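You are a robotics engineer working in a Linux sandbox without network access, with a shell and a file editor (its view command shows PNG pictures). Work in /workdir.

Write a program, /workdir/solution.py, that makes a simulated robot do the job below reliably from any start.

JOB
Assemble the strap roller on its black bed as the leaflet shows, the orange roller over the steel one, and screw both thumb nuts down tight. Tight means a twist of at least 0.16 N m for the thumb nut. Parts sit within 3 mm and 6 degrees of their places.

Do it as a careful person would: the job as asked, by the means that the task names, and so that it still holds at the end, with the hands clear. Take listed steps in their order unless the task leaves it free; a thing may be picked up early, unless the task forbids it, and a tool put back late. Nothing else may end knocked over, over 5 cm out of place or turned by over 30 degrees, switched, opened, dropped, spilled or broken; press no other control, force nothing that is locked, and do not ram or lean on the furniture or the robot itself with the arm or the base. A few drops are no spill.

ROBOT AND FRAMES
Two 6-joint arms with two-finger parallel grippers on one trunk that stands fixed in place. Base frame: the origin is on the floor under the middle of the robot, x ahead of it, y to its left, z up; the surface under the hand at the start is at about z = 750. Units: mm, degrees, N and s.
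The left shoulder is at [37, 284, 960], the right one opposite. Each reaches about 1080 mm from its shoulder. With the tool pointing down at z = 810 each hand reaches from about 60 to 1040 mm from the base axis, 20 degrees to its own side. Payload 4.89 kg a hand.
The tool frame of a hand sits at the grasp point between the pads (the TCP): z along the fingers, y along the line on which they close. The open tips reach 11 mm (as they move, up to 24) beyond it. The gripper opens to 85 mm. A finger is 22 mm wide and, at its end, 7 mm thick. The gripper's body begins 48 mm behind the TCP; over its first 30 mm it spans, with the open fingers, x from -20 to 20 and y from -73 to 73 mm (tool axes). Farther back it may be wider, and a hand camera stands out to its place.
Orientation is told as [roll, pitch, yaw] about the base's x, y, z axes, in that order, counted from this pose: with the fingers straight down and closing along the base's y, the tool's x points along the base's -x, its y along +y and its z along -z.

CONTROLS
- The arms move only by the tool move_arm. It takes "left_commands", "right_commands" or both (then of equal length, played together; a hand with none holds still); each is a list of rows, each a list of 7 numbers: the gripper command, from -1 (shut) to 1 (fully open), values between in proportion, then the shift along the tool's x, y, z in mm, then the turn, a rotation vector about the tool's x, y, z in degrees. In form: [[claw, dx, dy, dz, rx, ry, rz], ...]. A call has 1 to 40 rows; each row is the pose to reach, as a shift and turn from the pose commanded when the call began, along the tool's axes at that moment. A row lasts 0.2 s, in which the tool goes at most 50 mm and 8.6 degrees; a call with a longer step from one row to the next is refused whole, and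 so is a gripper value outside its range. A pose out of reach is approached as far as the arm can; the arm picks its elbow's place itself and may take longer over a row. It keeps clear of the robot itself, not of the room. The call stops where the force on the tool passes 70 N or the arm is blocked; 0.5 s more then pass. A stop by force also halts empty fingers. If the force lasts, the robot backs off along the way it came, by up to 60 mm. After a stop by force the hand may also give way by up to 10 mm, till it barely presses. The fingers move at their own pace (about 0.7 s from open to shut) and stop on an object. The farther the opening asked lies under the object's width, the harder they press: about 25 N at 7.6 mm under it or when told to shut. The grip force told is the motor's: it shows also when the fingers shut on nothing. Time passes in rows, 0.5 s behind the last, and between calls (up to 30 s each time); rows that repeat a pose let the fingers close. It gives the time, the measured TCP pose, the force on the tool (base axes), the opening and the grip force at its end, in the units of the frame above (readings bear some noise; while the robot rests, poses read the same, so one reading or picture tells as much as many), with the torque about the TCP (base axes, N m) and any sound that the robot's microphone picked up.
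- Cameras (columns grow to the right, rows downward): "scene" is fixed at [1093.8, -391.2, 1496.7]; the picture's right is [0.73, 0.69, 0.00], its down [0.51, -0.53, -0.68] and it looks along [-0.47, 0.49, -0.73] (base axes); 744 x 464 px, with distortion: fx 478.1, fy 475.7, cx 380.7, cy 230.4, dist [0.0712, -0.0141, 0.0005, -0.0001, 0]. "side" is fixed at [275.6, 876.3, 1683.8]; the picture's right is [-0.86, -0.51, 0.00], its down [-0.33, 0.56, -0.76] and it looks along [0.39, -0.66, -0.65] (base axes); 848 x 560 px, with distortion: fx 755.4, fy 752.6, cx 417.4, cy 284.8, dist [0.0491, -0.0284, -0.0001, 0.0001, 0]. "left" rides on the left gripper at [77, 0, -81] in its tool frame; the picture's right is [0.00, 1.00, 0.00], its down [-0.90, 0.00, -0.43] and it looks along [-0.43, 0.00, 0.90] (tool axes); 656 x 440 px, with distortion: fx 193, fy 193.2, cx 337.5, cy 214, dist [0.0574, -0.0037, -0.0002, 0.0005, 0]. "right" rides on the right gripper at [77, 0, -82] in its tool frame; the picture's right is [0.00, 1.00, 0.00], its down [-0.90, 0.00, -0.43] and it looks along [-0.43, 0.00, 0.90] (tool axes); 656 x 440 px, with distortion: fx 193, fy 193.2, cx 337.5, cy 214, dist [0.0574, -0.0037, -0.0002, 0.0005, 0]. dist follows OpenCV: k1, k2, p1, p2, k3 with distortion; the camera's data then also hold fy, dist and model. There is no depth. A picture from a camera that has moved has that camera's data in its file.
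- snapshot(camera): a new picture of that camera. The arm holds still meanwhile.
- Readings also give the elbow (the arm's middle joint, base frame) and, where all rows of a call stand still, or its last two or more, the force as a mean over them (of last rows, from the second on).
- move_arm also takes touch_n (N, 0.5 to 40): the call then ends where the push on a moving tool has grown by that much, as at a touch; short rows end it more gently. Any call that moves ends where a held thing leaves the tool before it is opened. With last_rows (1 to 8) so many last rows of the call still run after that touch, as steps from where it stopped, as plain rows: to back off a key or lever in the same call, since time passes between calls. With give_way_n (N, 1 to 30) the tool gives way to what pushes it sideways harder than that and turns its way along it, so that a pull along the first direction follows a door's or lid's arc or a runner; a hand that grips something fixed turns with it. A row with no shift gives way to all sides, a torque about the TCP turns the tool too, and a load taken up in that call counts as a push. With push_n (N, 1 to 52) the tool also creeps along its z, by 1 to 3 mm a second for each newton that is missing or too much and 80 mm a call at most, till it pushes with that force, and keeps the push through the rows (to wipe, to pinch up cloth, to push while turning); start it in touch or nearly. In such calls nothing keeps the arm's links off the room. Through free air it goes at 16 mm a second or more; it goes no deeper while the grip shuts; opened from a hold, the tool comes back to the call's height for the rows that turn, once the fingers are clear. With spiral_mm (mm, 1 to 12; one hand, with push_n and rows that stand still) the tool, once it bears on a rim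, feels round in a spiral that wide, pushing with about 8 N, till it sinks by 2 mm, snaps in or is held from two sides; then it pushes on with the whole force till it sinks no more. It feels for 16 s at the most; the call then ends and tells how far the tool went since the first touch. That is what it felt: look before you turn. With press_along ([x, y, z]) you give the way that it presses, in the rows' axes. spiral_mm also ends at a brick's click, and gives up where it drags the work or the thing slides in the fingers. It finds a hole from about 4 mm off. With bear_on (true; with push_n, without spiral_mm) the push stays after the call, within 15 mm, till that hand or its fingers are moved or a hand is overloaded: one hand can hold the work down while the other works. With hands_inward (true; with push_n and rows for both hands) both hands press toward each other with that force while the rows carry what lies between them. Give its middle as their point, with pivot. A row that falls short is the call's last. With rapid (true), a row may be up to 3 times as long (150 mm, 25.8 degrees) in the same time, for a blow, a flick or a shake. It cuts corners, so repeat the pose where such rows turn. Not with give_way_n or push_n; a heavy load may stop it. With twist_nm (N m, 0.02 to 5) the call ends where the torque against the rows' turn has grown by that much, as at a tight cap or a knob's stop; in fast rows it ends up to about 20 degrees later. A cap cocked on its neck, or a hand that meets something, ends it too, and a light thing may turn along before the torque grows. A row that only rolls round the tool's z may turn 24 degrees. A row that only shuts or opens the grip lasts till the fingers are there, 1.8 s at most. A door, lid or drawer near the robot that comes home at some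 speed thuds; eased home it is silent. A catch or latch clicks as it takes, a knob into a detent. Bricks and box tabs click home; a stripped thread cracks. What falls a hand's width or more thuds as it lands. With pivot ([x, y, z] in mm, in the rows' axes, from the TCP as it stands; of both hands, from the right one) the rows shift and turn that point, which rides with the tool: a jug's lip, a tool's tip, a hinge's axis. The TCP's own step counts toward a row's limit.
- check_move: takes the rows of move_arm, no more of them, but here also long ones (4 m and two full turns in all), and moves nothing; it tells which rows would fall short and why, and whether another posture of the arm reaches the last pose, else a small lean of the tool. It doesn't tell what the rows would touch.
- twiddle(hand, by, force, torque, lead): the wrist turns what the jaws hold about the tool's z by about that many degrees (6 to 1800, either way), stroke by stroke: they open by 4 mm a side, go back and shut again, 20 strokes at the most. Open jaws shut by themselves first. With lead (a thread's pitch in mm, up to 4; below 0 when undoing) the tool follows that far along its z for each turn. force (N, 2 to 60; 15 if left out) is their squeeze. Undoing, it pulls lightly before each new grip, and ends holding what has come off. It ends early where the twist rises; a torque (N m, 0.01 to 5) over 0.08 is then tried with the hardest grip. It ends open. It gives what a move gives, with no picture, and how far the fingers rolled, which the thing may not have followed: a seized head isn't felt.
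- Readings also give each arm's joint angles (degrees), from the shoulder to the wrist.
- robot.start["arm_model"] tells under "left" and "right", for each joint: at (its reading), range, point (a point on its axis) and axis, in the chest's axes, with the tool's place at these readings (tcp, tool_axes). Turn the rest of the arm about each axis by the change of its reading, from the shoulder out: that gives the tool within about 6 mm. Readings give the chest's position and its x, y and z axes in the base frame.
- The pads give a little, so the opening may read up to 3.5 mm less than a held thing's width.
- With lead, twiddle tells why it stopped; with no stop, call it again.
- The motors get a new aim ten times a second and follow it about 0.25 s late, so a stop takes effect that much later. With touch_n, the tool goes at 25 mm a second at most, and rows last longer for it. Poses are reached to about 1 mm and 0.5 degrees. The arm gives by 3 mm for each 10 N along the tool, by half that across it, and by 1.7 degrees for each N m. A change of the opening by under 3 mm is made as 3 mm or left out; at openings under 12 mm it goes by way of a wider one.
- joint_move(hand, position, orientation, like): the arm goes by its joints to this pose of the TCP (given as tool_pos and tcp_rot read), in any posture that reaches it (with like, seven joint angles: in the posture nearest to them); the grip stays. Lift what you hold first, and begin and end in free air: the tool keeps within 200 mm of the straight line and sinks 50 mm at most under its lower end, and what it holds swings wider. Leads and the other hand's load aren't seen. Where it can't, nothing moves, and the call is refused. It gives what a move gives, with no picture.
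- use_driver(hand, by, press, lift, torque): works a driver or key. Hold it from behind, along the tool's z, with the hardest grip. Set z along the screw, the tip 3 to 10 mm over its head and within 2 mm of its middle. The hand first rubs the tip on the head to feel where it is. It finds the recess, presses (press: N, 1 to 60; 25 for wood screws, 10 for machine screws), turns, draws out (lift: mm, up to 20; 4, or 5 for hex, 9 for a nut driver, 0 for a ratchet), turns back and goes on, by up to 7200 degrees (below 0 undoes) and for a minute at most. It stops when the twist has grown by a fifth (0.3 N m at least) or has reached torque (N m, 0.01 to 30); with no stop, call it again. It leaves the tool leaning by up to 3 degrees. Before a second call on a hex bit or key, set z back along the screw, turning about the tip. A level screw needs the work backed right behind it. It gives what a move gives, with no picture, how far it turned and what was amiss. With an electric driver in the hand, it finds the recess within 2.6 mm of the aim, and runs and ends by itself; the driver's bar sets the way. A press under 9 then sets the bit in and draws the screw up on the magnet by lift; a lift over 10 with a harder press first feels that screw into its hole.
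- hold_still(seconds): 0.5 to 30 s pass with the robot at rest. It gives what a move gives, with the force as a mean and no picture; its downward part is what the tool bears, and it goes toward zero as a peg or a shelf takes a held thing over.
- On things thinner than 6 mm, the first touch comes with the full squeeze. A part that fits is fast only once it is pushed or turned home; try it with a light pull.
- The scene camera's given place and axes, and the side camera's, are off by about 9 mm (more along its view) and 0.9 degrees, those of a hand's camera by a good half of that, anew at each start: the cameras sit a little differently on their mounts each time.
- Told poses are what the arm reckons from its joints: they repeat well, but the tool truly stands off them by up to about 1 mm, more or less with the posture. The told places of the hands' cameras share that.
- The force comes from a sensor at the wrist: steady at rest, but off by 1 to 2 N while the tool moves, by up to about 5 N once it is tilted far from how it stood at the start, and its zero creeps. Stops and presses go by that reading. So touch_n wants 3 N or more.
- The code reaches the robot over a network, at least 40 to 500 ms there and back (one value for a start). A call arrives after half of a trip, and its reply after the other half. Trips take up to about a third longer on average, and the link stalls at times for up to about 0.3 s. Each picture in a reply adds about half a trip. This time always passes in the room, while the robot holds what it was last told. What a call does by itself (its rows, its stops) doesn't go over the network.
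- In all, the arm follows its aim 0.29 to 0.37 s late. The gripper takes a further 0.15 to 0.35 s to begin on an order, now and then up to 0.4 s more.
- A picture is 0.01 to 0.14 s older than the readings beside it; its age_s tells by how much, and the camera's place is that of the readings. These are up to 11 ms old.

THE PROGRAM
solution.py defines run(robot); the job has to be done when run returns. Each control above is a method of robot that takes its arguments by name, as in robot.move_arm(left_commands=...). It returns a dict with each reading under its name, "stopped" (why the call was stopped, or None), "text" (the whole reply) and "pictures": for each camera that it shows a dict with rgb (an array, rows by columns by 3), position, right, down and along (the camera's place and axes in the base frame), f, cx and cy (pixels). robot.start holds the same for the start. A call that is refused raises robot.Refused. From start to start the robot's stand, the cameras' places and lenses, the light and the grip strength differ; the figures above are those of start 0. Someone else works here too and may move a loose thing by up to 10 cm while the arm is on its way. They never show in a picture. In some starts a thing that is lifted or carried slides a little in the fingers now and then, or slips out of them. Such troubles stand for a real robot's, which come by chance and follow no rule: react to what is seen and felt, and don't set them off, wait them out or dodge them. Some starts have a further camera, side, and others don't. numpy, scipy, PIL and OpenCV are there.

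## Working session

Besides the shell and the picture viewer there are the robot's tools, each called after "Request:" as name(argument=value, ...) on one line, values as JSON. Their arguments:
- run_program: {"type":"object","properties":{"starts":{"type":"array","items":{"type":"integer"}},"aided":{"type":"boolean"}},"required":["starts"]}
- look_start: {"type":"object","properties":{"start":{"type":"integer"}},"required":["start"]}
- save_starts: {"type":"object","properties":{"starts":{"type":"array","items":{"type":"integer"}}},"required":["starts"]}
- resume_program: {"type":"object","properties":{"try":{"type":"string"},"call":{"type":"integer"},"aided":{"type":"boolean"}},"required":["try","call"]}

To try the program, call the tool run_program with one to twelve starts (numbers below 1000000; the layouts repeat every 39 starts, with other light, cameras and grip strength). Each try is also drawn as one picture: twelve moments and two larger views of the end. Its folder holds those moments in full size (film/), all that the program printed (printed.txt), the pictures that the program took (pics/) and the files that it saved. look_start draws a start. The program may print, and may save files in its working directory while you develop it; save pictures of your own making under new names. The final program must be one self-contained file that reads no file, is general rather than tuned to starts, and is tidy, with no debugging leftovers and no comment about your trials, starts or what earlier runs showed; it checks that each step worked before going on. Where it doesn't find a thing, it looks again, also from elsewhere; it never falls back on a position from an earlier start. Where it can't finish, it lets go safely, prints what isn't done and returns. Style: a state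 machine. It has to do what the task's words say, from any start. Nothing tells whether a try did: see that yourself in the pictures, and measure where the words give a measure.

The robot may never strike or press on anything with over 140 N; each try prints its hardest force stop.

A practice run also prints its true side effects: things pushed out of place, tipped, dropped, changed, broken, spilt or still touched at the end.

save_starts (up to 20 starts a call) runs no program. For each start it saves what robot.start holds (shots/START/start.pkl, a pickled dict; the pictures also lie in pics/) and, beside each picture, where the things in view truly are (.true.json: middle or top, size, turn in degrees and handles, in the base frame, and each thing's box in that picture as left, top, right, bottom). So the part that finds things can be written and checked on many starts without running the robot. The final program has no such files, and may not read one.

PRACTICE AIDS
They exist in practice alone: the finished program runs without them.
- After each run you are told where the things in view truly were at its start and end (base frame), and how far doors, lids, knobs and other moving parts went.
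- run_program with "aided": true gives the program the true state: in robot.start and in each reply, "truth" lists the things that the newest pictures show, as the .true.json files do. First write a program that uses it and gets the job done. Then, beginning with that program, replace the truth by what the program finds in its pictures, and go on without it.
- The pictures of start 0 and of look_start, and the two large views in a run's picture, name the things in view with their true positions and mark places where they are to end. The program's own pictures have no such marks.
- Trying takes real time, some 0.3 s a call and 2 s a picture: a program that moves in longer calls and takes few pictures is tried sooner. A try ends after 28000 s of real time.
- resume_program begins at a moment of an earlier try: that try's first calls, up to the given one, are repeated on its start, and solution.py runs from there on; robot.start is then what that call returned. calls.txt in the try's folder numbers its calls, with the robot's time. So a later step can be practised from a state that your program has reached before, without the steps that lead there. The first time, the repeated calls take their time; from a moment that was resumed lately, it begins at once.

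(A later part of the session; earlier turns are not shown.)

```bash
cd /workdir && cat src/p1_geo.py src/p2_models.py
```

```text
"""Assembles the strap roller in the leaflet's order and tightens its thumb nuts.

The hand cameras are calibrated on the bed, and every part is found by matching the edges of its model to their
pictures. Hand, grip and path are planned for reach and clearance. A state machine picks each part, measures it in
the fingers, lowers it by touch, checks its seat, and searches for it again if it was moved or lost.
Lengths are in mm, angles in degrees unless they are part of a twist, and poses are 4 x 4 matrices.
"""
from dataclasses import dataclass, field
from functools import lru_cache
from itertools import product

import cv2
import numpy as np
from scipy.linalg import eigh
from scipy.spatial.transform import Rotation

X, Y, Z = np.eye(3)
SIGNS = np.array(list(product((1, -1), repeat=3)))


# ---------------------------------------------------------------- geometry

def pose(p=(0, 0, 0), turn=None):
    """A 4 x 4 pose from a place and a rotation matrix."""
    m = np.eye(4)
    m[:3, 3] = p
    if turn is not None:
        m[:3, :3] = turn
    return m


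def about(axis, degrees):
    return cv2.Rodrigues(np.asarray(axis, float) * np.radians(degrees))[0]


def inverse(m):
    return pose(-m[:3, :3].T @ m[:3, 3], m[:3, :3].T)


def apply(m, points):
    return np.asarray(points, float) @ m[:3, :3].T + m[:3, 3]


def rotvec(turn):
    return Rotation.from_matrix(turn).as_rotvec()


def nudged(m, twist):
    """The pose shifted and turned about its own origin, along the outer axes."""
    return pose(m[:3, 3] + twist[:3], cv2.Rodrigues(np.array(twist[3:], float))[0] @ m[:3, :3])


def difference(m, start):
    return np.r_[m[:3, 3] - start[:3, 3], rotvec(m[:3, :3] @ start[:3, :3].T)]


def unit(v):
    v = np.asarray(v, float)
    return v / np.maximum(np.linalg.norm(v, axis=-1, keepdims=True), 1e-9)


def within(points, xs, ys):
    return (points[:, 0] > xs[0]) & (points[:, 0] < xs[1]) & (points[:, 1] > ys[0]) & (points[:, 1] < ys[1])


class Boxes:
    """A body as a union of turned boxes."""

    def __init__(self, items=()):
        items = list(items)
        self.middle = np.array([i[0] for i in items], float).reshape(-1, 3)
        self.axes = np.array([i[1] for i in items], float).reshape(-1, 3, 3)
        self.half = np.array([i[2] for i in items], float).reshape(-1, 3)

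    @staticmethod
    def of(middle, axes, half):
        boxes = Boxes()
        boxes.middle, boxes.axes, boxes.half = middle, axes, half
        return boxes

    @staticmethod
    def join(bodies):
        bodies = [Boxes(), *bodies]
        return Boxes.of(*(np.concatenate([getattr(b, k) for b in bodies]) for k in ("middle", "axes", "half")))

    def at(self, m):
        return Boxes.of(apply(m, self.middle), m[:3, :3] @ self.axes, self.half)

    def first_hit(self, eye, points, margin=0.0):
        """At what multiple of the way from the eye to each point the first box, grown by the margin, is met."""
        start = np.einsum("bi,bij->bj", eye - self.middle, self.axes)[:, None]
        step = (points - eye) @ self.axes
        step[np.abs(step) < 1e-6] = 1e-6
        half = np.maximum(self.half + margin, 0.01)[:, None]
        middle, spread = -start / step, half / np.abs(step)
        enter, leave = (middle - spread).max(2), (middle + spread).min(2)
        return np.where((enter < leave) & (enter > 0), enter, np.inf).min(0, initial=np.inf)

    def hides(self, eye, points, margin):
        return self.first_hit(eye, points, margin) < 1

    def distance(self, points):
        """How far each point is from the body; 0 inside it."""
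        local = (points - self.middle[:, None]) @ self.axes
        return np.linalg.norm(np.maximum(np.abs(local) - self.half[:, None], 0), axis=2).min(0, initial=np.inf)

    def gap(self, other, limit=25.0):
        """A lower bound of the distance between two bodies, up to the limit."""
        apart = other.middle[None] - self.middle[:, None]
        extent = [(np.abs(b.axes) * b.half[:, None]).sum(2) for b in (self, other)]
        i, j = np.nonzero((np.abs(apart) - extent[0][:, None] - extent[1][None]).max(2) < limit)
        if not len(i):
            return limit
        a, b = self.axes[i].transpose(0, 2, 1), other.axes[j].transpose(0, 2, 1)
        crossed = np.cross(a[:, :, None], b[:, None]).reshape(-1, 9, 3)
        lines = np.concatenate([a, b, unit(crossed)], 1)
        gaps = (np.abs(lines @ apart[i, j][:, :, None]) - np.abs(lines @ self.axes[i]) @ self.half[i][:, :, None]
                - np.abs(lines @ other.axes[j]) @ other.half[j][:, :, None])[:, :, 0]
        gaps[:, 6:][np.linalg.norm(crossed, axis=2) < 1e-3] = -1e3
        return min(limit, gaps.max(1).min())


def block(xs, ys, zs):
    spans = np.sort(np.array([xs, ys, zs], float))
    return spans.mean(1), np.eye(3), (spans[:, 1] - spans[:, 0]) / 2


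def circle(radius, x=0.0, y=0.0, corners=36):
    angles = (np.arange(corners) + 0.5) * 2 * np.pi / corners
    return np.c_[x + radius * np.cos(angles), y + radius * np.sin(angles)]


def rounded(xs, ys, radii):
    """A rectangle's outline with rounded corners, anticlockwise from the corner at the highest x and y."""
    outline = []
    for k, radius in enumerate(np.broadcast_to(radii, 4)):
        sx, sy = ((1, 1), (-1, 1), (-1, -1), (1, -1))[k]
        angles = np.radians(90 * k + np.linspace(0, 90, 7 if radius else 1))
        outline.append(np.c_[xs[sx > 0] + radius * (np.cos(angles) - sx), ys[sy > 0] + radius * (np.sin(angles) - sy)])
    return np.vstack(outline)


class Shape:
    """What a thing looks like: sampled edges with the normals of their two faces, and boxes that fill it."""

    def __init__(self, spacing=2.0):
        self.spacing, self.lines, self.blocks = spacing, [], []

    def line(self, a, b, face, other_face, smooth=False):
        a, b = np.array(a, float), np.array(b, float)
        length = np.linalg.norm(b - a)
        count = max(1, int(round(length / self.spacing + 0.013)))
        for share in (np.arange(count) + 0.5) / count:
            self.lines.append(np.r_[a + share * (b - a), unit(b - a), face, other_face, smooth, length / count])

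    def rim(self, outline, z, up, closed=True):
        for a, b in zip(outline, np.roll(outline, -1, 0) if closed else outline[1:]):
            self.line([*a, z], [*b, z], up * Z, unit([b[1] - a[1], a[0] - b[0], 0]))

    def posts(self, outline, z0, z1, top_outline=None):
        sides = unit(np.c_[(np.roll(outline, -1, 0) - outline)[:, ::-1] * [1, -1], np.zeros(len(outline))])
        tops = outline if top_outline is None else top_outline
        for corner, top, side, before in zip(outline, tops, sides, np.roll(sides, 1, 0)):
            self.line([*corner, z0], [*top, z1], side, before, smooth=side @ before > 0.8)

    def prism(self, outline, z0, z1):
        self.rim(outline, z0, -1)
        self.rim(outline, z1, 1)
        self.posts(outline, z0, z1)

    def fill(self, xs, ys, zs, radius=0.0):
        xs, ys, cut = np.sort(xs), np.sort(ys), np.array([radius, -radius]) * 0.6
        self.blocks.append(block(xs, ys + cut, zs))
        if radius:
            self.blocks.append(block(xs + cut, ys, zs))

    def fill_round(self, radius, zs, x=0.0, y=0.0, boxes=6):
        half = [radius, radius * np.tan(np.pi / 2 / boxes), (zs[1] - zs[0]) / 2]
        for k in range(boxes):
            self.blocks.append((np.array([x, y, np.mean(zs)]), about(Z, 180 * k / boxes), half))

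    def done(self, frame=np.eye(4)):
        lines, turn = np.array(self.lines).reshape(-1, 14), frame[:3, :3].T
        self.points = apply(frame, lines[:, :3])
        self.along, self.face, self.other_face = lines[:, 3:6] @ turn, lines[:, 6:9] @ turn, lines[:, 9:12] @ turn
        self.smooth, self.length = lines[:, 12] > 0, lines[:, 13]
        self.body = Boxes(self.blocks).at(frame)
        self.core = np.average(self.body.middle, 0, self.body.half.prod(1))
        return self

    def seen_from(self, eye):
        """The edge samples that show from a place in the shape's frame."""
        rays = eye - self.points
        one, other = (rays * self.face).sum(1) > 0, (rays * self.other_face).sum(1) > 0
        index = np.nonzero(np.where(self.smooth, one ^ other, one | other))[0]
        return index[~self.body.hides(eye, self.points[index], -0.7)]

    @lru_cache(maxsize=None)
    def outline_from(self, direction):
        """A few dozen samples, spread evenly over the edges that show from afar in a direction."""
        index = self.seen_from(260 * unit(direction))
        lengths = np.cumsum(self.length[index] * np.linalg.norm(np.cross(self.along[index], unit(direction)), axis=1))
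        return index[np.searchsorted(lengths, (np.arange(48) + 0.5) / 48 * lengths[-1])]


# ---------------------------------------------------------------- the kit

TABLE_Z = 750.0
BOARD_THICK, BED_TOP, STUD_TOP = 24.0, 25.0, 144.0
BOARD_X, BOARD_Y = (-75.0, 84.5), (-425.0, 195.0)
BED_X, BED_Y = (-47.7, 47.7), (-81.7, 81.7)
STUD_X, STUD_Y = 12.0, 61.0
SURE, LIKELY, ABSENT = 0.45, 0.35, 0.2   # levels of evidence for a pose


def bed_shape():
    """The origin lies on the board, under the middle of the bed."""
    shape = Shape(4.0)
    outline = rounded(BED_X, BED_Y, 7)
    shape.rim(outline, BED_TOP - 0.65, 1)
    shape.rim(outline, 0.9, -1)
    shape.fill(BED_X, BED_Y, (0, BED_TOP))
    shape.spacing = 3.0
    for side in (1, -1):
        stud, tip = circle(4, STUD_X, side * STUD_Y), circle(3, STUD_X, side * STUD_Y, 12)
        shape.posts(stud, BED_TOP + 4, STUD_TOP - 2.5)
        shape.rim(tip, STUD_TOP - 0.2, 1)
        shape.fill_round(4, (BED_TOP, STUD_TOP), STUD_X, side * STUD_Y, 4)
        for x, y in ((STUD_X, 45 * side), (-30, 15 * side)):
            shape.fill((x - 3, x + 3), (y - 3, y + 3), (BED_TOP, BED_TOP + 12))
    return shape.done()


def sheet_block(depths, heights):
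    """A slab of the leaflet, which leans back from the front edge of its stand."""
    sheet = pose([79.5, -75, 25], about(Y, 36.1))
    middle, _, half = block(depths, (-212, 212), heights)
    return apply(sheet, middle), sheet[:3, :3], half


def board_shape():
    """The project board in the bed's frame, with the table, the parts' cradles and the leaflet on its stand."""
    shape = Shape(8.0)
    shape.rim(rounded(BOARD_X, BOARD_Y, 0), 0, 1)
    shape.fill(BOARD_X, BOARD_Y, (-BOARD_THICK, 0))
    shape.fill((-900, 900), (-1200, 1200), (-100, -BOARD_THICK))
    for side in (1, -1):
        for x in (-3, 57):
            ys = -235 + side * np.array([37.0, 47.0])
            shape.fill((x - 14, x + 14), ys, (0, 11))
            shape.fill((x - 14, x - 8), ys, (0, 22))
            shape.fill((x + 8, x + 14), ys, (0, 22))
        shape.fill((-72, -38), -245 + side * np.array([37.0, 47.0]), (0, 7))
    shape.fill((85, 270), (-295, 145), (-BOARD_THICK, 25))
    shape.blocks += [sheet_block((8, 16), (0, 30)), sheet_block((0, 12), (30, 330))]   # its lower edge gives way
    return shape.done()


def cheek_shape():
    shape = Shape()
    outline = rounded((-20.9, 20.9), (-16.9, 16.9), (12, 12, 0, 0))
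    slot = [[-7.6, -16.9], [-7.6, -4.5], [7.6, -4.5], [7.6, -16.9]]
    shape.rim(outline, -36.9, -1)
    shape.posts(outline, -36.9, 36.8)
    shape.rim(np.vstack([outline[:-1], slot, outline[-1:]]), 36.8, 1)
    shape.rim(circle(4.6, 0, 7, 16)[::-1], 36.8, 1)
    shape.rim(circle(4.6, 0, 7, 16)[::-1], -36.9, -1)
    shape.line([-7.6, -16.9, -18], [7.6, -16.9, -18], -Y, Z)
    for side in (1, -1):
        shape.line([7.6 * side, -16.9, -18], [7.6 * side, -16.9, 36.8], -Y, -side * X)
        shape.fill((7.6 * side, 21 * side), (-17, 8), (-37, 37))
    shape.fill((-13, 13), (-4.5, 17), (-37, 37))
    shape.fill((-17.5, 17.5), (-4.5, 13.5), (-37, 37))
    shape.fill((-21, 21), (-17, 0), (-37, -18))
    return shape.done()


def roller_shape():
    shape = Shape()
    shape.prism(circle(15, corners=48), -35, 35)
    shape.fill_round(15, (-35, 35))
    shape.fill_round(7, (-48.5, 48.5), boxes=3)
    for side in (1, -1):
        shape.posts(circle(7), 35 * side, 48 * side)
        shape.rim(circle(7, corners=20), 48 * side, side)
    return shape.done(pose(turn=about(X, 90)))


def pad_shape():
    shape = Shape(1.5)
    shape.prism(rounded((-6.8, 6.8), (-5.3, 5.3), 0), -13.85, 13.85)
    shape.fill((-7, 7), (-5.5, 5.5), (-14, 14))
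    return shape.done()


def bridge_shape():
    shape = Shape(2.5)
    shape.prism(rounded((-11.8, 11.8), (-73.8, 73.8), 5.8), -5.9, 5.9)
    shape.fill((-12, 12), (-74, 74), (-6, 6), 5)
    for side, up in product((1, -1), repeat=2):
        shape.rim(circle(5, 0, STUD_Y * side, 16)[::-1], 5.9 * up, up)
    return shape.done()


def nut_shape():
    shape = Shape()
    shape.prism(circle(15, corners=12), -3, 8.4)
    shape.rim(circle(9, corners=24), -8.4, -1)
    shape.posts(circle(9, corners=24), -8.4, -3)
    shape.rim(circle(4.2, corners=16)[::-1], 8.4, 1)
    shape.rim(circle(4.2, corners=16)[::-1], -8.4, -1)
    shape.fill_round(14.5, (-3, 8.5))
    shape.fill_round(9, (-8.5, -3), boxes=4)
    return shape.done()


def guide_shape():
    shape = Shape()
    outline = rounded((-12.8, 12.8), (-25.8, 25.8), 2.8)
    shape.rim(outline, -23.4, -1)
    shape.posts(outline, -23.4, 23.3)
    shape.fill((-13, 13), (-26, 26), (-23.5, 16.3), 2.5)
    for side in (1, -1):
        shape.rim(side * rounded((-12.8, 12.8), (11.1, 25.8), (2.8, 2.8, 0, 0)), 23.3, 1)
        shape.rim(circle(3.5, 0, 15 * side, 12)[::-1], -23.4, -1)
        shape.line([12.8 * side, -11.1, 16.3], [12.8 * side, 11.1, 16.3], side * X, Z)
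        shape.fill((-13, 13), (11.1 * side, 26 * side), (0, 23.5), 2.5)
        for end in (1, -1):
            shape.line([12.8 * side, 11.1 * end, 16.3], [12.8 * side, 11.1 * end, 23.3], side * X, -end * Y)
    return shape.done()


@dataclass(eq=False)
class Jaw:
    """Two opposite faces of a part that the fingers can close on."""
    axis: np.ndarray
    between: tuple         # the block whose sides they are
    points: tuple = ()     # the preferred points to grip
    passes: tuple = ()     # and the lengths by which the tips pass them

    @property
    def width(self):
        return 2 * self.between[2] @ self.axis


@dataclass(eq=False)
class Kind:
    """A sort of part, with the origin in its middle and z up as it is mounted."""
    shape: Shape
    colour: str
    rests: list = field(default_factory=list)   # (turn, height of the origin, turn about the vertical that repeats it)
    alike: list = field(default_factory=list)   # turns that leave it the same
    jaws: list = field(default_factory=list)
    swing: float = 180.0                        # how far a grip may lean about the closing axis
    sure: float = SURE                          # the evidence that a true pose passes and a chance match does not
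    brinks: list = field(default_factory=list)  # like the rests, for slants from which it tips into a useful rest


def centred(*half):
    return block(*((-h, h) for h in half))


LEVEL = np.eye(3)
HALF_TURNS = [LEVEL, about(Z, 180), about(X, 180), about(Y, 180)]
ROLLER = dict(shape=roller_shape(), rests=[(LEVEL, 19.0, 180), (LEVEL, 15.0, 180)], swing=30.0,
              alike=[about(Y, a) @ h for a in range(0, 360, 6) for h in HALF_TURNS[:2]],
              jaws=[Jaw(X, centred(15, 35, 2), [(0, 0, 0), (0, 12, 0), (0, -12, 0), (0, 24, 0), (0, -24, 0)], (10, 7)),
                    Jaw(Y, block((-8, 8), (-35, 35), (8, 15)), [(0, 0, 15)], (6.5,))])
BED = Kind(bed_shape(), "black", [(LEVEL, 0.0, 360)])
BOARD = Kind(board_shape(), "")
LEAFLET_EDGE = Boxes([sheet_block((0, 12), (0, 40))])
STEEL, RUBBER = Kind(colour="grey", sure=0.4, **ROLLER), Kind(colour="orange", **ROLLER)
CHEEK = Kind(cheek_shape(), "green",
             [(LEVEL, 37.0, 360), (about(X, 90), 17.0, 360), (about(X, -90), 17.0, 360), (about(Y, 90), 21.0, 360),
              (about(Y, -90), 21.0, 360), (about(X, 180), 37.0, 360)], [LEVEL],
             [Jaw(X, block((-21, 21), (-17, 5), (-37, 37)), [(0, -4, 20), (0, -4, 0), (0, -4, -20)], (14, 4)),
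              Jaw(Y, centred(10, 17, 37), [(0, 0, 20), (0, 0, 0), (0, 0, -20)], (14, 4)), Jaw(Z, centred(19, 15, 37))])
PAD = Kind(pad_shape(), "brass", [(LEVEL, 14.0, 180), (about(X, 90), 5.5, 180), (about(Y, 90), 7.0, 180)], HALF_TURNS,
           [Jaw(X, centred(7, 5.5, 14), [(0, 0, 6), (0, 0, 0)], (6, 3)),
            Jaw(Y, centred(7, 5.5, 14)), Jaw(Z, centred(7, 5.5, 14))])
BRIDGE = Kind(bridge_shape(), "grey", [(LEVEL, 14.0, 180), (LEVEL, 6.0, 180), (about(Y, 90), 12.0, 180)], HALF_TURNS,
              [Jaw(X, centred(12, 56, 6), [(0, 0, 0), (0, 18, 0), (0, -18, 0)], (9, 4)), Jaw(Z, centred(12, 56, 6))],
              sure=0.55, brinks=[(about(Y, 50), 13.0, 180)])
NUT = Kind(nut_shape(), "brass", [(LEVEL, 8.5, 30), (about(X, 180), 8.5, 30), (about(X, 90), 14.5, 360)],
           [about(Z, a) for a in range(0, 360, 30)],
           [Jaw(X, block((-14.5, 14.5), (-4, 4), (-3, 8.5)), [(0, 0, 2.5)], (8.5, 4)), Jaw(Z, centred(7, 7, 8.5))])
GUIDE = Kind(guide_shape(), "blue",
             [(LEVEL, 23.5, 180), (about(Y, 90), 13.0, 360), (about(X, 90), 26.0, 360), (about(X, 180), 23.5, 180)],
             HALF_TURNS[:2], [Jaw(Y, centred(11, 26, 23.5), [(0, 0, 8), (0, 0, -6)], (14, 7)),
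                              Jaw(X, block((-13, 13), (-24, 24), (-23.5, 16)), [(0, 0, 4)], (10, 6)),
                              *(Jaw(Z, block((-13, 13), (11 * s, 26 * s), (-23.5, 23.5))) for s in (1, -1))])


@dataclass(eq=False)
class Step:
    """One part's place in the leaflet."""
    name: str
    kind: Kind
    seat: np.ndarray       # in the bed's frame
    entry: float           # how far above the seat it first meets its guides
    last_rim: float        # how far above the seat it passes the last edge that can catch it
    slots: tuple = ()      # the sides of the cheeks whose slots guide it


CHEEK_STEPS = {1: Step("left cheek", CHEEK, pose([STUD_X, 54, 62]), 119, 12),
               -1: Step("right cheek", CHEEK, pose([STUD_X, -54, 62], about(Z, 180)), 119, 12)}
FIRST_NUT = Step("left thumb nut", NUT, pose([STUD_X, STUD_Y, 136.5]), 16, 15)
STEPS = [
    *CHEEK_STEPS.values(),
    Step("steel roller", STEEL, pose([STUD_X, 0, 51]), 63, 53, (1, -1)),
    Step("orange roller", RUBBER, pose([STUD_X, 0, 81]), 33, 23, (1, -1)),
    Step("left pressure pad", PAD, pose([STUD_X, 43, 102]), 11, 10, (1,)),
    Step("right pressure pad", PAD, pose([STUD_X, -43, 102]), 11, 10, (-1,)),
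    Step("bridge bar", BRIDGE, pose([STUD_X, 0, 122]), 28, 8.5),
    FIRST_NUT,
    Step("right thumb nut", NUT, pose([STUD_X, -STUD_Y, 136.5]), 16, 15),
    FIRST_NUT,   # once more, since the second nut may have taken load off it
    Step("strap guide", GUIDE, pose([-30, 0, 48.5]), 12, 10),
]
PITCH, THREAD_START = 1.25, 8.0   # a nut meets the thread this far above its seat


@dataclass(eq=False)
class Thing:
    """Something in the room. Its pose is told in the frame of what carries it, and is None while it is missing."""
    kind: Kind
    pose: np.ndarray = None
    holder: object = None      # the hand that holds it
    base: object = None        # the bed, once it is mounted
    step: Step = None
    last_seen: np.ndarray = None
    vouched: bool = False      # it was missed in one picture and then found in its place, so no picture rules it out

    def frame(self, tool=None):
        if self.holder:
            return self.holder.tool if tool is None else tool
        return self.base.pose if self.base else np.eye(4)

    def place(self, tool=None):
        return self.frame(tool) @ self.pose

    def hand_over(self, holder=None, base=None):
        place = self.place()
        if self.holder:
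            self.holder.held = None
        if holder:
            holder.held = self
        self.holder, self.base, self.vouched = holder, base, False
        self.pose = inverse(self.frame()) @ place

    def go_missing(self):
        self.hand_over()
        self.last_seen, self.pose, self.step = self.pose, None, None


def bodies(things):
    return Boxes.join([t.kind.shape.body.at(t.place()) for t in things if t.pose is not None and t.holder is None])


# ---------------------------------------------------------------- the robot's shape

FULL_OPENING = 85.0
DOWN = np.diag([-1.0, 1.0, -1.0])
UPPER_ARM, FOREARM, SIDE_OFFSET, WRIST_OFFSET, HAND_LENGTH = 425.0, 392.0, 134.0, 100.0, 242.0


def tip_length(opening):
    """How far the finger tips reach beyond the TCP."""
    return np.sqrt(57.5 ** 2 - (opening / 2 - 5.5) ** 2) - 33.0


def beam(a, b, across, half_width, half_thickness):
    a, b = np.array(a, float), np.array(b, float)
    along = unit(b - a)
    return ((a + b) / 2, np.column_stack([across, np.cross(along, across), along]),
            [half_width, half_thickness, np.linalg.norm(b - a) / 2])


@lru_cache(maxsize=None)
def hand_body(opening, camera=True):
    """The gripper in its tool frame."""
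    tip, half, shut = tip_length(opening), opening / 2, 1 - opening / FULL_OPENING
    blocks = [block((-20, 20), (-22, 22), (-62, -48)), block((-20, 20), (-45, 45), (-100, -62)),
              block((-38, 38), (-38, 38), (-290, -95)), block((-60, -35), (-24, 24), (-132, -78))]
    for s in (1, -1):
        blocks += [block((-11, 11), (s * half, s * (half + 7.5)), (tip - 38, tip)),
                   beam((0, s * (half + 5), tip - 6), (0, s * (half + 27), tip - 49), X, 9, 4),
                   block((-13.5, 13.5), (s * (half + 1), s * (half + 16)), (tip - 50, tip - 35)),
                   beam((0, s * (half + 8), tip - 40), (0, s * (half + 28), tip - 52), X, 13.5, 7),
                   beam((0, s * (half + 25), tip - 46), (0, s * (62 - 7 * shut), 24 * shut - 93), X, 14, 7.5),
                   beam((0, s * 13, -77), (0, s * (half + 7.7), tip - 40), X, 19.5, 6.5)]
    if camera:
        blocks += [(np.array([83.0, 0, -94]), about(Y, -25.5), [17, 17, 17]), block((35, 80), (-8, 8), (-130, -95))]
    return Boxes(blocks)
```

```bash
cd /workdir && cat src/p3_vision.py
```

```text
# ---------------------------------------------------------------- seeing

ARM_ERROR = np.array([0.6, 0.6, 0.5, 0.002, 0.002, 0.002])
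MOUNT_ERROR = np.array([5, 5, 6, 0.012, 0.012, 0.012])
ON_A_SURFACE = np.array([8, 8, 0.3, 0.002, 0.002, 0.2])
ANY_WAY = np.array([6, 6, 6, 0.15, 0.15, 0.15])
FINE = (1.5, 1.0, 0.8, 0.7, 0.6)
DIRECTIONS = 8
FULL_EDGE = 255.0    # in the search maps, which are bytes to save memory
EDGE_TRUST = 60.0    # a thing's edges in one picture weigh at most as much as this many samples
BLOOM = 0.5          # pixels by which a full contrast shifts an edge toward its dark side


def camera_pose(picture):
    u, _, v = np.linalg.svd(np.column_stack([picture["right"], picture["down"], picture["along"]]))
    return pose(picture["position"], u @ v)


def ramp(values, low, high):
    return np.clip((values - low) / (high - low), 0, 1)


def colour_share(rgb, colour):
    """How well pixels fit a part's colour, from 0 to 1, in light from deep shade to glare."""
    r, g, b = np.moveaxis(rgb, -1, 0)
    top = np.maximum(np.maximum(r, g), b) + 10
    if colour == "green":
        return ramp((g - r) / top, 0.0, 0.12) * ramp((g - b) / top, -0.04, 0.02)
    if colour == "blue":
        return ramp((b - r) / top, 0.1, 0.3) * ramp((b - g) / top, -0.04, 0.03)
    if colour == "orange":
        return ramp((r - b) / top, 0.25, 0.45) * ramp((r - g) / (r - b + 10).clip(1), 0.3, 0.45)
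    if colour == "brass":
        return (ramp((r - b) / top, 0.25, 0.5) * ramp((r - g) / (r - b + 10).clip(1), 0.55, 0.42)
                * ramp((r - g) / top, -0.12, -0.03))
    grey = ramp((top - 10 - np.minimum(np.minimum(r, g), b)) / top, 0.6, 0.4)
    return grey * ramp(top, 230, 170) if colour == "black" else grey


class View:
    """A picture of a hand's camera. Its fix is the twist from the told pose of the tool to the true one."""

    def __init__(self, hand, picture):
        self.hand, self.opening = hand, round(hand.opening)
        self.image = cv2.GaussianBlur(picture["rgb"].astype(np.float32), (0, 0), 0.7)
        self.focal = np.array([picture["f"], picture.get("fy", picture["f"])])
        self.centre = np.array([picture["cx"], picture["cy"]])
        self.distortion = np.array(picture.get("dist", np.zeros(5)), float)
        self.told, self.fix = hand.tool, np.zeros(6)

    @property
    def tool(self):
        return nudged(self.told, self.fix)

    @property
    def camera(self):
        return self.tool @ self.hand.mount

    def project(self, points):
        """Pixels of points, their derivatives by the points, and which of them lie well inside the picture."""
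        camera = self.camera
        local = (points - camera[:3, 3]) @ camera[:3, :3]
        depth = np.maximum(local[:, 2:], 1.0)
        flat = local[:, :2] / depth
        x, y = flat.T
        k1, k2, p1, p2, k3 = self.distortion
        r = np.minimum(x * x + y * y, 4.0)
        swell = 1 + r * (k1 + r * (k2 + r * k3))
        skew = np.c_[2 * p1 * x * y + p2 * (r + 2 * x * x), p1 * (r + 2 * y * y) + 2 * p2 * x * y]
        pixels = (flat * swell[:, None] + skew) * self.focal + self.centre
        scale = self.focal * swell[:, None] / depth
        slope = (camera[:3, :2].T - flat[:, :, None] * camera[:3, 2]) * scale[:, :, None]
        framed = ((pixels > 8) & (pixels < np.array(self.image.shape[1::-1]) - 8)).all(1)
        return pixels, slope, framed & (depth[:, 0] > 20) & (r < 2.5)

    def sample(self, pixels):
        pixels = pixels.astype(np.float32)
        return cv2.remap(self.image, pixels[..., 0], pixels[..., 1], cv2.INTER_CUBIC, borderMode=cv2.BORDER_REPLICATE)

    def showing(self, thing, scene):
        """The thing's edge samples that this picture shows, and their share of those that face the camera."""
        place, eye, shape = thing.place(self.tool), self.camera[:3, 3], thing.kind.shape
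        facing = shape.seen_from(apply(inverse(place), eye))
        points = apply(place, shape.points[facing])
        inside = self.project(points)[2] & (np.linalg.norm(points - eye, axis=1) < 650)
        index, points = facing[inside], points[inside]
        screens = [hand_body(self.opening, False).at(self.tool)]
        for other in scene:
            if other is not thing and other.pose is not None and other.holder in (None, self.hand):
                screens.append(other.kind.shape.body.at(other.place(self.tool)))
        index = index[~Boxes.join(screens).hides(eye, points, -0.3 if thing.holder else 0.8)]
        return index, len(index) / max(len(facing), 1)

    def match(self, thing, index, width):
        """Looks for edges across the thing's samples: their points, pixel gradients, offsets, support and lengths."""
        place, shape = thing.place(self.tool), thing.kind.shape
        points = apply(place, shape.points[index])
        pixels, slope, _ = self.project(points)
        along = (slope @ (shape.along[index] @ place[:3, :3].T)[:, :, None])[:, :, 0]
        length = np.minimum(np.linalg.norm(along, axis=1) * shape.length[index], 4.0)
        along = unit(along)
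        across = along[:, ::-1] * [1, -1]
        steps = np.arange(-int(5 * width) - 4, int(5 * width) + 5) / 2
        line = pixels[:, None] + across[:, None] * steps[:, None]
        before, middle, after = (self.sample(line + shift * along[:, None]) for shift in (-1, 0, 1))
        profile = (before + middle + after) / 3
        rise = np.linalg.norm(profile[:, 2:] - profile[:, :-2], axis=2)
        sideways = np.linalg.norm(after - before, axis=2)[:, 2:-2] / 2
        left, peak, right = rise[:, :-2], rise[:, 1:-1], rise[:, 2:]
        found = (peak > left) & (peak >= right)
        offsets = steps[2:-2] + found * 0.25 * (left - right) / np.minimum(left - 2 * peak + right, -1e-6)
        bright = profile.mean(2) + 10
        offsets = offsets + BLOOM * (bright[:, 4:] - bright[:, :-4]) / (bright[:, 4:] + bright[:, :-4])
        strength = np.maximum(peak - 1.5 * sideways, 0) * 160 / (profile[:, 2:-2].max(2) + 60)
        weights = found * strength / (strength + 10) * np.exp(-offsets ** 2 / (2 * width ** 2))
        support = weights.sum(1)
        offset = (weights * offsets).sum(1) / (support + 1e-9)
        return points, (across[:, None] @ slope)[:, 0], offset, support, length

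    def colour_fit(self, thing, index):
        """How well the faces next to the thing's samples have its colour. Glare may hide any colour."""
        place, shape = thing.place(self.tool), thing.kind.shape
        rays = unit(apply(inverse(place), self.camera[:3, 3]) - shape.points[index])
        faces = np.where(((rays * shape.face[index]).sum(1) < (rays * shape.other_face[index]).sum(1))[:, None],
                         shape.face[index], shape.other_face[index])
        rgb = self.sample(self.project(apply(place, shape.points[index] - 2.5 * faces))[0][None])[0]
        return np.maximum(colour_share(rgb, thing.kind.colour), 0.4 * ramp(rgb.max(1), 240, 250)).mean()


def fit(views, scene, free, widths=FINE, calibrate=False):
    """Moves the free things, each within its spread, until the models' edges lie on those of the pictures.

    To calibrate, it also moves the cameras on their mounts and the tool in each view.
    """
    used = [t for t in scene if t.pose is not None and (t in free or t.base in free)]
    hands = list({id(v.hand): v.hand for v in views}.values()) if calibrate else []
    moving = views if calibrate else []
    column = {id(item): 6 * k for k, item in enumerate([*hands, *moving, *free])}
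    starts = {thing: thing.pose for thing in free}
    spread = np.concatenate([MOUNT_ERROR] * len(hands) + [ARM_ERROR] * len(moving) + list(free.values()))
    for turn, width in enumerate(widths):
        if turn % 3 == 0:
            shown = [(v, t, v.showing(t, scene)[0]) for v in views for t in used if t.holder in (None, v.hand)]
        errors = [h.mount_error for h in hands] + [v.fix for v in moving]
        errors += [difference(t.pose, starts[t]) for t in free]
        normal, pull = np.diag(spread ** -2.0), -np.concatenate(errors) / spread ** 2
        for view, thing, index in shown:
            if len(index) < 4:
                continue
            points, gradient, offset, support, length = view.match(thing, index, width)
            weight = support / (support + 0.15) * length / 3
            weight /= (1 + weight.sum() / EDGE_TRUST) * max(width, 0.7) ** 2

            def lever(frame, axes=LEVEL):
                return np.c_[gradient @ axes, np.cross(points - frame[:3, 3], gradient) @ axes]

            terms = {id(t): lever(t.place(view.tool), t.frame(view.tool)[:3, :3])
                     for t in (thing, thing.base) if t in free}
            if calibrate:
                terms.update({id(view): -lever(view.tool), id(view.hand): -lever(view.camera, view.camera[:3, :3])})
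            rows = np.hstack(list(terms.values()))
            at = np.concatenate([column[key] + np.arange(6) for key in terms])
            normal[np.ix_(at, at)] += rows.T @ (rows * weight[:, None])
            pull[at] += rows.T @ (weight * offset)
        change = iter(np.linalg.solve(normal, pull).reshape(-1, 6))
        for hand in hands:
            hand.mount_error = hand.mount_error + next(change)
        for view in moving:
            view.fix = view.fix + next(change)
        for thing in free:
            thing.pose = nudged(thing.pose, next(change))


def balanced_mean(values, weights, directions):
    """Halfway between the mean of the values and their mean in the direction where they are lowest."""
    mean = np.average(values, weights=weights)
    floor = 0.04 * weights.sum() * np.eye(3)
    found, whole = (directions.T @ (directions * w[:, None]) for w in (weights * values, weights))
    return (mean + eigh(found + mean * floor, whole + floor, eigvals_only=True)[0]) / 2


def evidence(thing, views, scene, least_share=0.2):
    """How well the pictures bear out the pose of a thing and all it carries, from 0 to 1; None if they hide it."""
    scores, weights = [], []
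    for view, piece in product(views, [thing] + [t for t in scene if t.base is thing]):
        index, share = view.showing(piece, scene)
        if share > least_share and len(index) >= 12:
            _, gradient, _, support, length = view.match(piece, index, 0.8)
            edges = balanced_mean(support / (support + 0.15), length, unit(gradient))
            scores.append(edges * (0.4 + 0.6 * min(1.0, view.colour_fit(piece, index) / 0.6)))
            weights.append(length.sum() * share)
    return np.average(scores, weights=weights) if scores else None


def widened(image, size=3):
    return cv2.dilate(image, np.ones((size, size)))


def as_bytes(image):
    return np.uint8(image + 0.5)


@lru_cache(maxsize=6)
def search_maps(view):
    """The picture without distortion, and per direction how near each pixel is to an edge that runs that way."""
    lens = np.array([[view.focal[0], 0, view.centre[0]], [0, view.focal[1], view.centre[1]], [0, 0, 1]])
    image = cv2.undistort(view.image, lens, view.distortion)
    dx, dy = (cv2.Sobel(image, cv2.CV_32F, *order) / 8 for order in ((1, 0), (0, 1)))
    cos, sin = (dx * dx - dy * dy).sum(2), (2 * dx * dy).sum(2)
    energy = np.hypot(cos, sin) + 1e-6
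    strength = np.sqrt(energy) * 160 / (image.max(2) + 60)
    strength = strength ** 2 / (strength ** 2 + 8 ** 2)
    layers = []
    for angle in np.arange(DIRECTIONS) * 2 * np.pi / DIRECTIONS:
        layer = strength * ramp((cos * np.cos(angle) + sin * np.sin(angle)) / energy, 0.45, 0.9)
        layers.append(as_bytes(FULL_EDGE * cv2.GaussianBlur(widened(np.float32(layer), 2), (0, 0), 0.7)))
    return as_bytes(image), np.array(layers)


def pinhole_cells(view, points, shifts):
    """Flat pixel numbers in the search maps for all points under all shifts; 0 where they leave the picture."""
    camera = view.camera
    lens = np.array([[view.focal[0], 0, view.centre[0] + 0.5], [0, view.focal[1], view.centre[1] + 0.5], [0, 0, 1]])
    to_pixels = camera[:3, :3] @ lens.T
    base, moved = ((points - camera[:3, 3]) @ to_pixels).astype(np.float32), (shifts @ to_pixels).astype(np.float32)
    scale = 1 / np.maximum(moved[:, None, 2] + base[:, 2], 10)
    u, v = (((moved[:, None, k] + base[:, k]) * scale).astype(np.int32) for k in (0, 1))
    rows, columns = view.image.shape[:2]
    return np.where((u > 0) & (u < columns) & (v > 0) & (v < rows), v * columns + u, 0)


def covered(view, things):
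    """The pixels of the search maps that the hand and the given things take up."""
    mask = np.zeros(view.image.shape[:2], np.uint8)
    boxes = Boxes.join([hand_body(view.opening, False).at(view.tool), bodies(things)])
    for middle, axes, half in zip(boxes.middle, boxes.axes, boxes.half):
        local = apply(inverse(view.camera), middle + (SIGNS * (half + 0.5)) @ axes.T)
        if local[:, 2].min() > 5:
            corners = local[:, :2] / local[:, 2:] * view.focal + view.centre
            cv2.fillConvexPoly(mask, cv2.convexHull(np.round(corners).astype(np.int32)), 1)
    mask[0, 0] = 1
    return mask.astype(bool)


def candidates(kind, views, known, spots, turns, count):
    """The poses that match the pictures best, coarsely, among all the given spots and (turn, offset) pairs."""
    shape, layers = kind.shape, []
    likely, seen = np.zeros(len(spots)), np.zeros(len(spots))
    for view in views:
        (image, edges), hidden = search_maps(view), covered(view, known)
        colour = colour_share(np.float32(image), kind.colour)
        layers.append((view, np.where(hidden, as_bytes(0.3 * FULL_EDGE), edges).ravel(),
                       np.where(hidden, 0.4, colour).ravel()))
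        cores = np.array([turn @ shape.core + offset for turn, offset in (turns[0], turns[-1])])
        cells = pinhole_cells(view, cores, spots)
        near = widened(cv2.blur(colour * ~hidden, (3, 3)), 5).ravel()
        likely += near[cells].max(1)
        seen += ~hidden.ravel()[cells].all(1)
    spots = spots[(seen > 0) & (likely > 0.3 * seen)]
    tiles = np.unique(np.floor(spots / 70), axis=0, return_inverse=True)[1].ravel()
    results = []
    for tile in np.unique(tiles):
        group = spots[tiles == tile]
        centre = group.mean(0)
        nearest = sorted((layer for layer in layers if layer[0].project(centre[None])[2][0]),
                         key=lambda layer: np.linalg.norm(layer[0].camera[:3, 3] - centre))[:3]
        for turn, offset in turns if nearest else []:
            place, total, weight = pose(centre + offset, turn), 0.0, 0.0
            for view, edges, colour in nearest:
                eye = view.camera[:3, 3]
                index = shape.outline_from(tuple(np.round(unit(apply(inverse(place), eye)) * 8)))
                points = apply(place, shape.points[index])
                along = (view.project(points)[1] @ (shape.along[index] @ turn.T)[:, :, None])[:, :, 0]
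                layer = np.round(np.arctan2(-along[:, 0], along[:, 1]) * DIRECTIONS / np.pi).astype(int) % DIRECTIONS
                inner = apply(place, (shape.points[index[::3]] + shape.core) / 2)
                cells = pinhole_cells(view, np.vstack([points, inner]), group - centre)
                score = edges[cells[:, :len(index)] + layer * colour.size].mean(1)
                closeness = np.linalg.norm(eye - centre) ** -2
                total = total + closeness * score * (0.4 + 0.6 * colour[cells[:, len(index):]].mean(1))
                weight += closeness
            for _ in range(3):
                best = np.argmax(total)
                results.append((total[best] / weight, pose(group[best] + offset, turn)))
                total[np.linalg.norm(group - group[best], axis=1) < 6] = 0.0
    return distinct(kind, [place for _, place in sorted(results, key=lambda result: -result[0])], count, 6.0)


def distinct(kind, places, count, apart):
    """The first few of the poses that differ from those before them."""
    chosen = []
    for place in places:
        if len(chosen) < count and all(mismatch(kind, place, other) > apart for other in chosen):
            chosen.append(place)
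    return chosen


class Clues:
    """Per pixel of a view: the depth of the known things, the fit of a colour, and the edges that may be a part's."""

    def __init__(self, view, colour, known):
        self.view, self.rows, self.columns = view, *view.image.shape[:2]
        (image, self.edges), camera = search_maps(view), view.camera
        flat = (np.indices((self.columns, self.rows)).T - view.centre) / view.focal
        rays = np.float32(np.dstack([flat, np.ones((self.rows, self.columns))]))
        few = apply(camera, cv2.resize(rays, None, fx=0.25, fy=0.25))
        screens = Boxes.join([hand_body(view.opening, False).at(view.tool), bodies(known)])
        depth = np.float32([screens.first_hit(camera[:3, 3], row, -0.1).clip(1, 2000) for row in few])
        self.depth = cv2.resize(depth, (self.columns, self.rows)).ravel()
        self.surface = np.float32(apply(camera, rays.reshape(-1, 3) * self.depth[:, None]))
        self.colour = colour_share(np.float32(image), colour).ravel()
        self.any_edge = widened(self.edges.max(0)).ravel()

    def look_up(self, local):
        """The pixel numbers of points in the camera's frame, and which of the points are in sight."""
        scale, focal, centre = 1 / np.maximum(local[..., 2], 10), self.view.focal.tolist(), self.view.centre.tolist()
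        u, v = ((local[..., k] * scale * focal[k] + (centre[k] + 0.5)).astype(np.int32) for k in (0, 1))
        inside = (u > 0) & (u < self.columns) & (v > 0) & (v < self.rows)
        cells = (v * self.columns + u) * inside
        return cells, inside & (local[..., 2] < self.depth.take(cells) + 4)

    def discount(self, others, known):
        """Weakens the edges of known things, and those that all views show at the same spot of a known surface."""
        shared, sighted = np.ones(len(self.depth)), False
        for other in others:
            cells, seen = other.look_up(apply(inverse(other.view.camera), self.surface))
            shared, sighted = np.minimum(shared, np.where(seen, other.any_edge[cells] / FULL_EDGE, 1)), sighted | seen
        modelled = np.zeros(len(self.depth))
        for thing in known:
            points = apply(thing.place(), thing.kind.shape.points[self.view.showing(thing, known)[0]])
            modelled[pinhole_cells(self.view, points, np.zeros((1, 3)))] = 1
        explained = np.maximum(widened(modelled.reshape(self.rows, -1)).ravel(), np.where(sighted, shared, 0.5))
        edges = self.edges * np.float32(1 - 0.65 * explained).reshape(self.rows, -1)
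        for layer, _ in product(edges, range(6)):
            layer[:] = np.maximum(layer, 0.8 * widened(layer))
        self.edges = as_bytes(edges).ravel()


class SlantSearch:
    """Finds a part that lies at any slant, on or against known things, by many short climbs from random poses."""

    def __init__(self, kind, views, known):
        self.shape, self.random = kind.shape, np.random.default_rng(0)
        self.clues = [Clues(view, kind.colour, known) for view in views]
        for clues in self.clues:
            clues.discount([other for other in self.clues if other is not clues], known)

    def scores(self, turns, places):
        """How well the pictures show the part's edges and colour in each of the poses."""
        shape, total = self.shape, 0.0
        for clues in self.clues:
            view, edges, colour = clues.view, clues.edges, clues.colour
            axes, offsets = view.camera[:3, :3], places - view.camera[:3, 3]
            toward = np.round(-4 * unit((offsets[:, None] @ turns)[:, 0]))
            _, first, which = np.unique(toward @ [1, 9, 81], return_index=True, return_inverse=True)
            index = np.array([shape.outline_from(tuple(direction)) for direction in toward[first]])
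            inner = 0.75 * shape.points[index[:, ::2]] + 0.25 * shape.core
            to_camera, middles = np.float32(turns.transpose(0, 2, 1) @ axes), np.float32(offsets @ axes)[:, None]
            points, along, inner = (np.float32(table)[which] @ to_camera
                                    for table in (shape.points[index], shape.along[index], inner))
            points += middles
            du, dv = (along[..., k] * points[..., 2] - points[..., k] * along[..., 2] for k in (0, 1))
            layer = np.round(np.arctan2(-du, dv) * (DIRECTIONS / np.pi)).astype(np.int32) % DIRECTIONS
            cells, seen = clues.look_up(points)
            score = np.where(seen, edges.take(cells + layer * colour.size), 0.35 * FULL_EDGE).mean(1)
            cells, seen = clues.look_up(inner + middles)
            total = total + score * (0.2 + 0.8 * np.where(seen, colour.take(cells), 0.5).mean(1))
        return total

    def promising(self, spots):
        """The spots that show the part's colour where they are in sight."""
        fits, sights = 0.0, 0.0
        for clues in self.clues:
            view, colour = clues.view, clues.colour
            cells, seen = clues.look_up(apply(inverse(view.camera), spots))
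            near = widened(cv2.blur(colour.reshape(view.image.shape[:2]), (3, 3))).ravel()
            fits, sights = fits + near[cells] * seen, sights + seen
        return spots[(sights > 1) & (fits > 0.5 * sights)]

    @staticmethod
    def crowding(places, scores):
        """How many better poses lie in the same neighbourhood as each pose."""
        cells = np.floor(places / 30) @ [1, 100, 10000]
        order = np.lexsort((-scores, cells))
        return (np.arange(len(order)) - np.searchsorted(cells[order], cells[order]))[np.argsort(order)]

    def climb(self, spots):
        """The best poses that are reached from among the spots; the best comes first."""
        spots, turns, places = self.promising(spots), [], []
        for _ in range(min(40, 2 * len(spots))):
            turns.append(Rotation.random(4000, self.random).as_matrix())
            places.append(self.random.choice(spots, 4000))
        if not turns:
            return []
        scores, turns, places = map(np.concatenate, (list(map(self.scores, turns, places)), turns, places))
        arms = np.array([np.linalg.norm(np.cross(self.shape.points, axis), axis=1).max() for axis in LEVEL])
        for climbers, stride in ((1000, 6.0), (500, 4.0), (250, 3.0), (100, 2.0)):
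            kept = np.argsort(-scores * 0.8 ** (self.crowding(places, scores) * 20 / climbers))[:climbers]
            turns, places, scores = turns[kept], places[kept], scores[kept]
            parents = np.arange(4000) % climbers
            for _ in range(12):
                steps = self.random.normal(size=(4000, 6)) * self.random.uniform(0.3, stride, (4000, 1))
                swings = Rotation.from_rotvec(steps[:, 3:] / arms).as_matrix()
                tried = turns[parents] @ swings, places[parents] + steps[:, :3]
                reached = self.scores(*tried)
                best = reached.reshape(-1, climbers).argmax(0) * climbers + np.arange(climbers)
                best = best[reached[best] > scores]
                for old, new in zip((turns, places, scores), (*tried, reached)):
                    old[parents[best]] = new[best]
        return [pose(places[k], turns[k]) for k in np.argsort(-scores)]


def nearest_alike(kind, place, turn):
    """The same pose of a symmetric part, told with the axes that are nearest to the given ones."""
    options = place[:3, :3] @ np.array(kind.alike or [LEVEL])
    return pose(place[:3, 3], options[np.argmax((options * turn).sum((1, 2)))])


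def mismatch(kind, place, other):
    """The largest distance between matching points of a part in two poses."""
    points = kind.shape.points[::15]
    place = nearest_alike(kind, place, other[:3, :3])
    return np.linalg.norm(apply(place, points) - apply(other, points), axis=1).max()


def resting_turns(kind, rests, frame):
    """(turn, offset) pairs for all headings of the given ways to rest."""
    step = np.degrees(3.5 / np.linalg.norm(kind.shape.points[:, :2], axis=1).max())
    return [(about(Z, heading) @ frame[:3, :3] @ turn, height * Z) for turn, height, period in rests
            for heading in np.linspace(0, period, int(np.ceil(period / min(step, 15))), endpoint=False)]


def grid(xs, ys, step):
    return np.array(list(product(np.arange(xs[0], xs[1] + 0.1, step), np.arange(ys[0], ys[1] + 0.1, step), [0.0])))


def best_pose(thing, places, views, scene, spread):
    """Refines each pose against the pictures, and returns the best with its evidence. The thing keeps its own pose."""
    kept, best = thing.pose, (0.0, None)
    for place in places:
        thing.pose = place
        fit(views, scene, {thing: spread}, (2.5, 1.8, 1.3, 1.0, 0.8, 0.7))
        best = max(best, (evidence(thing, views, scene) or 0.0, thing.pose), key=lambda result: result[0])
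    thing.pose = kept
    return best
```

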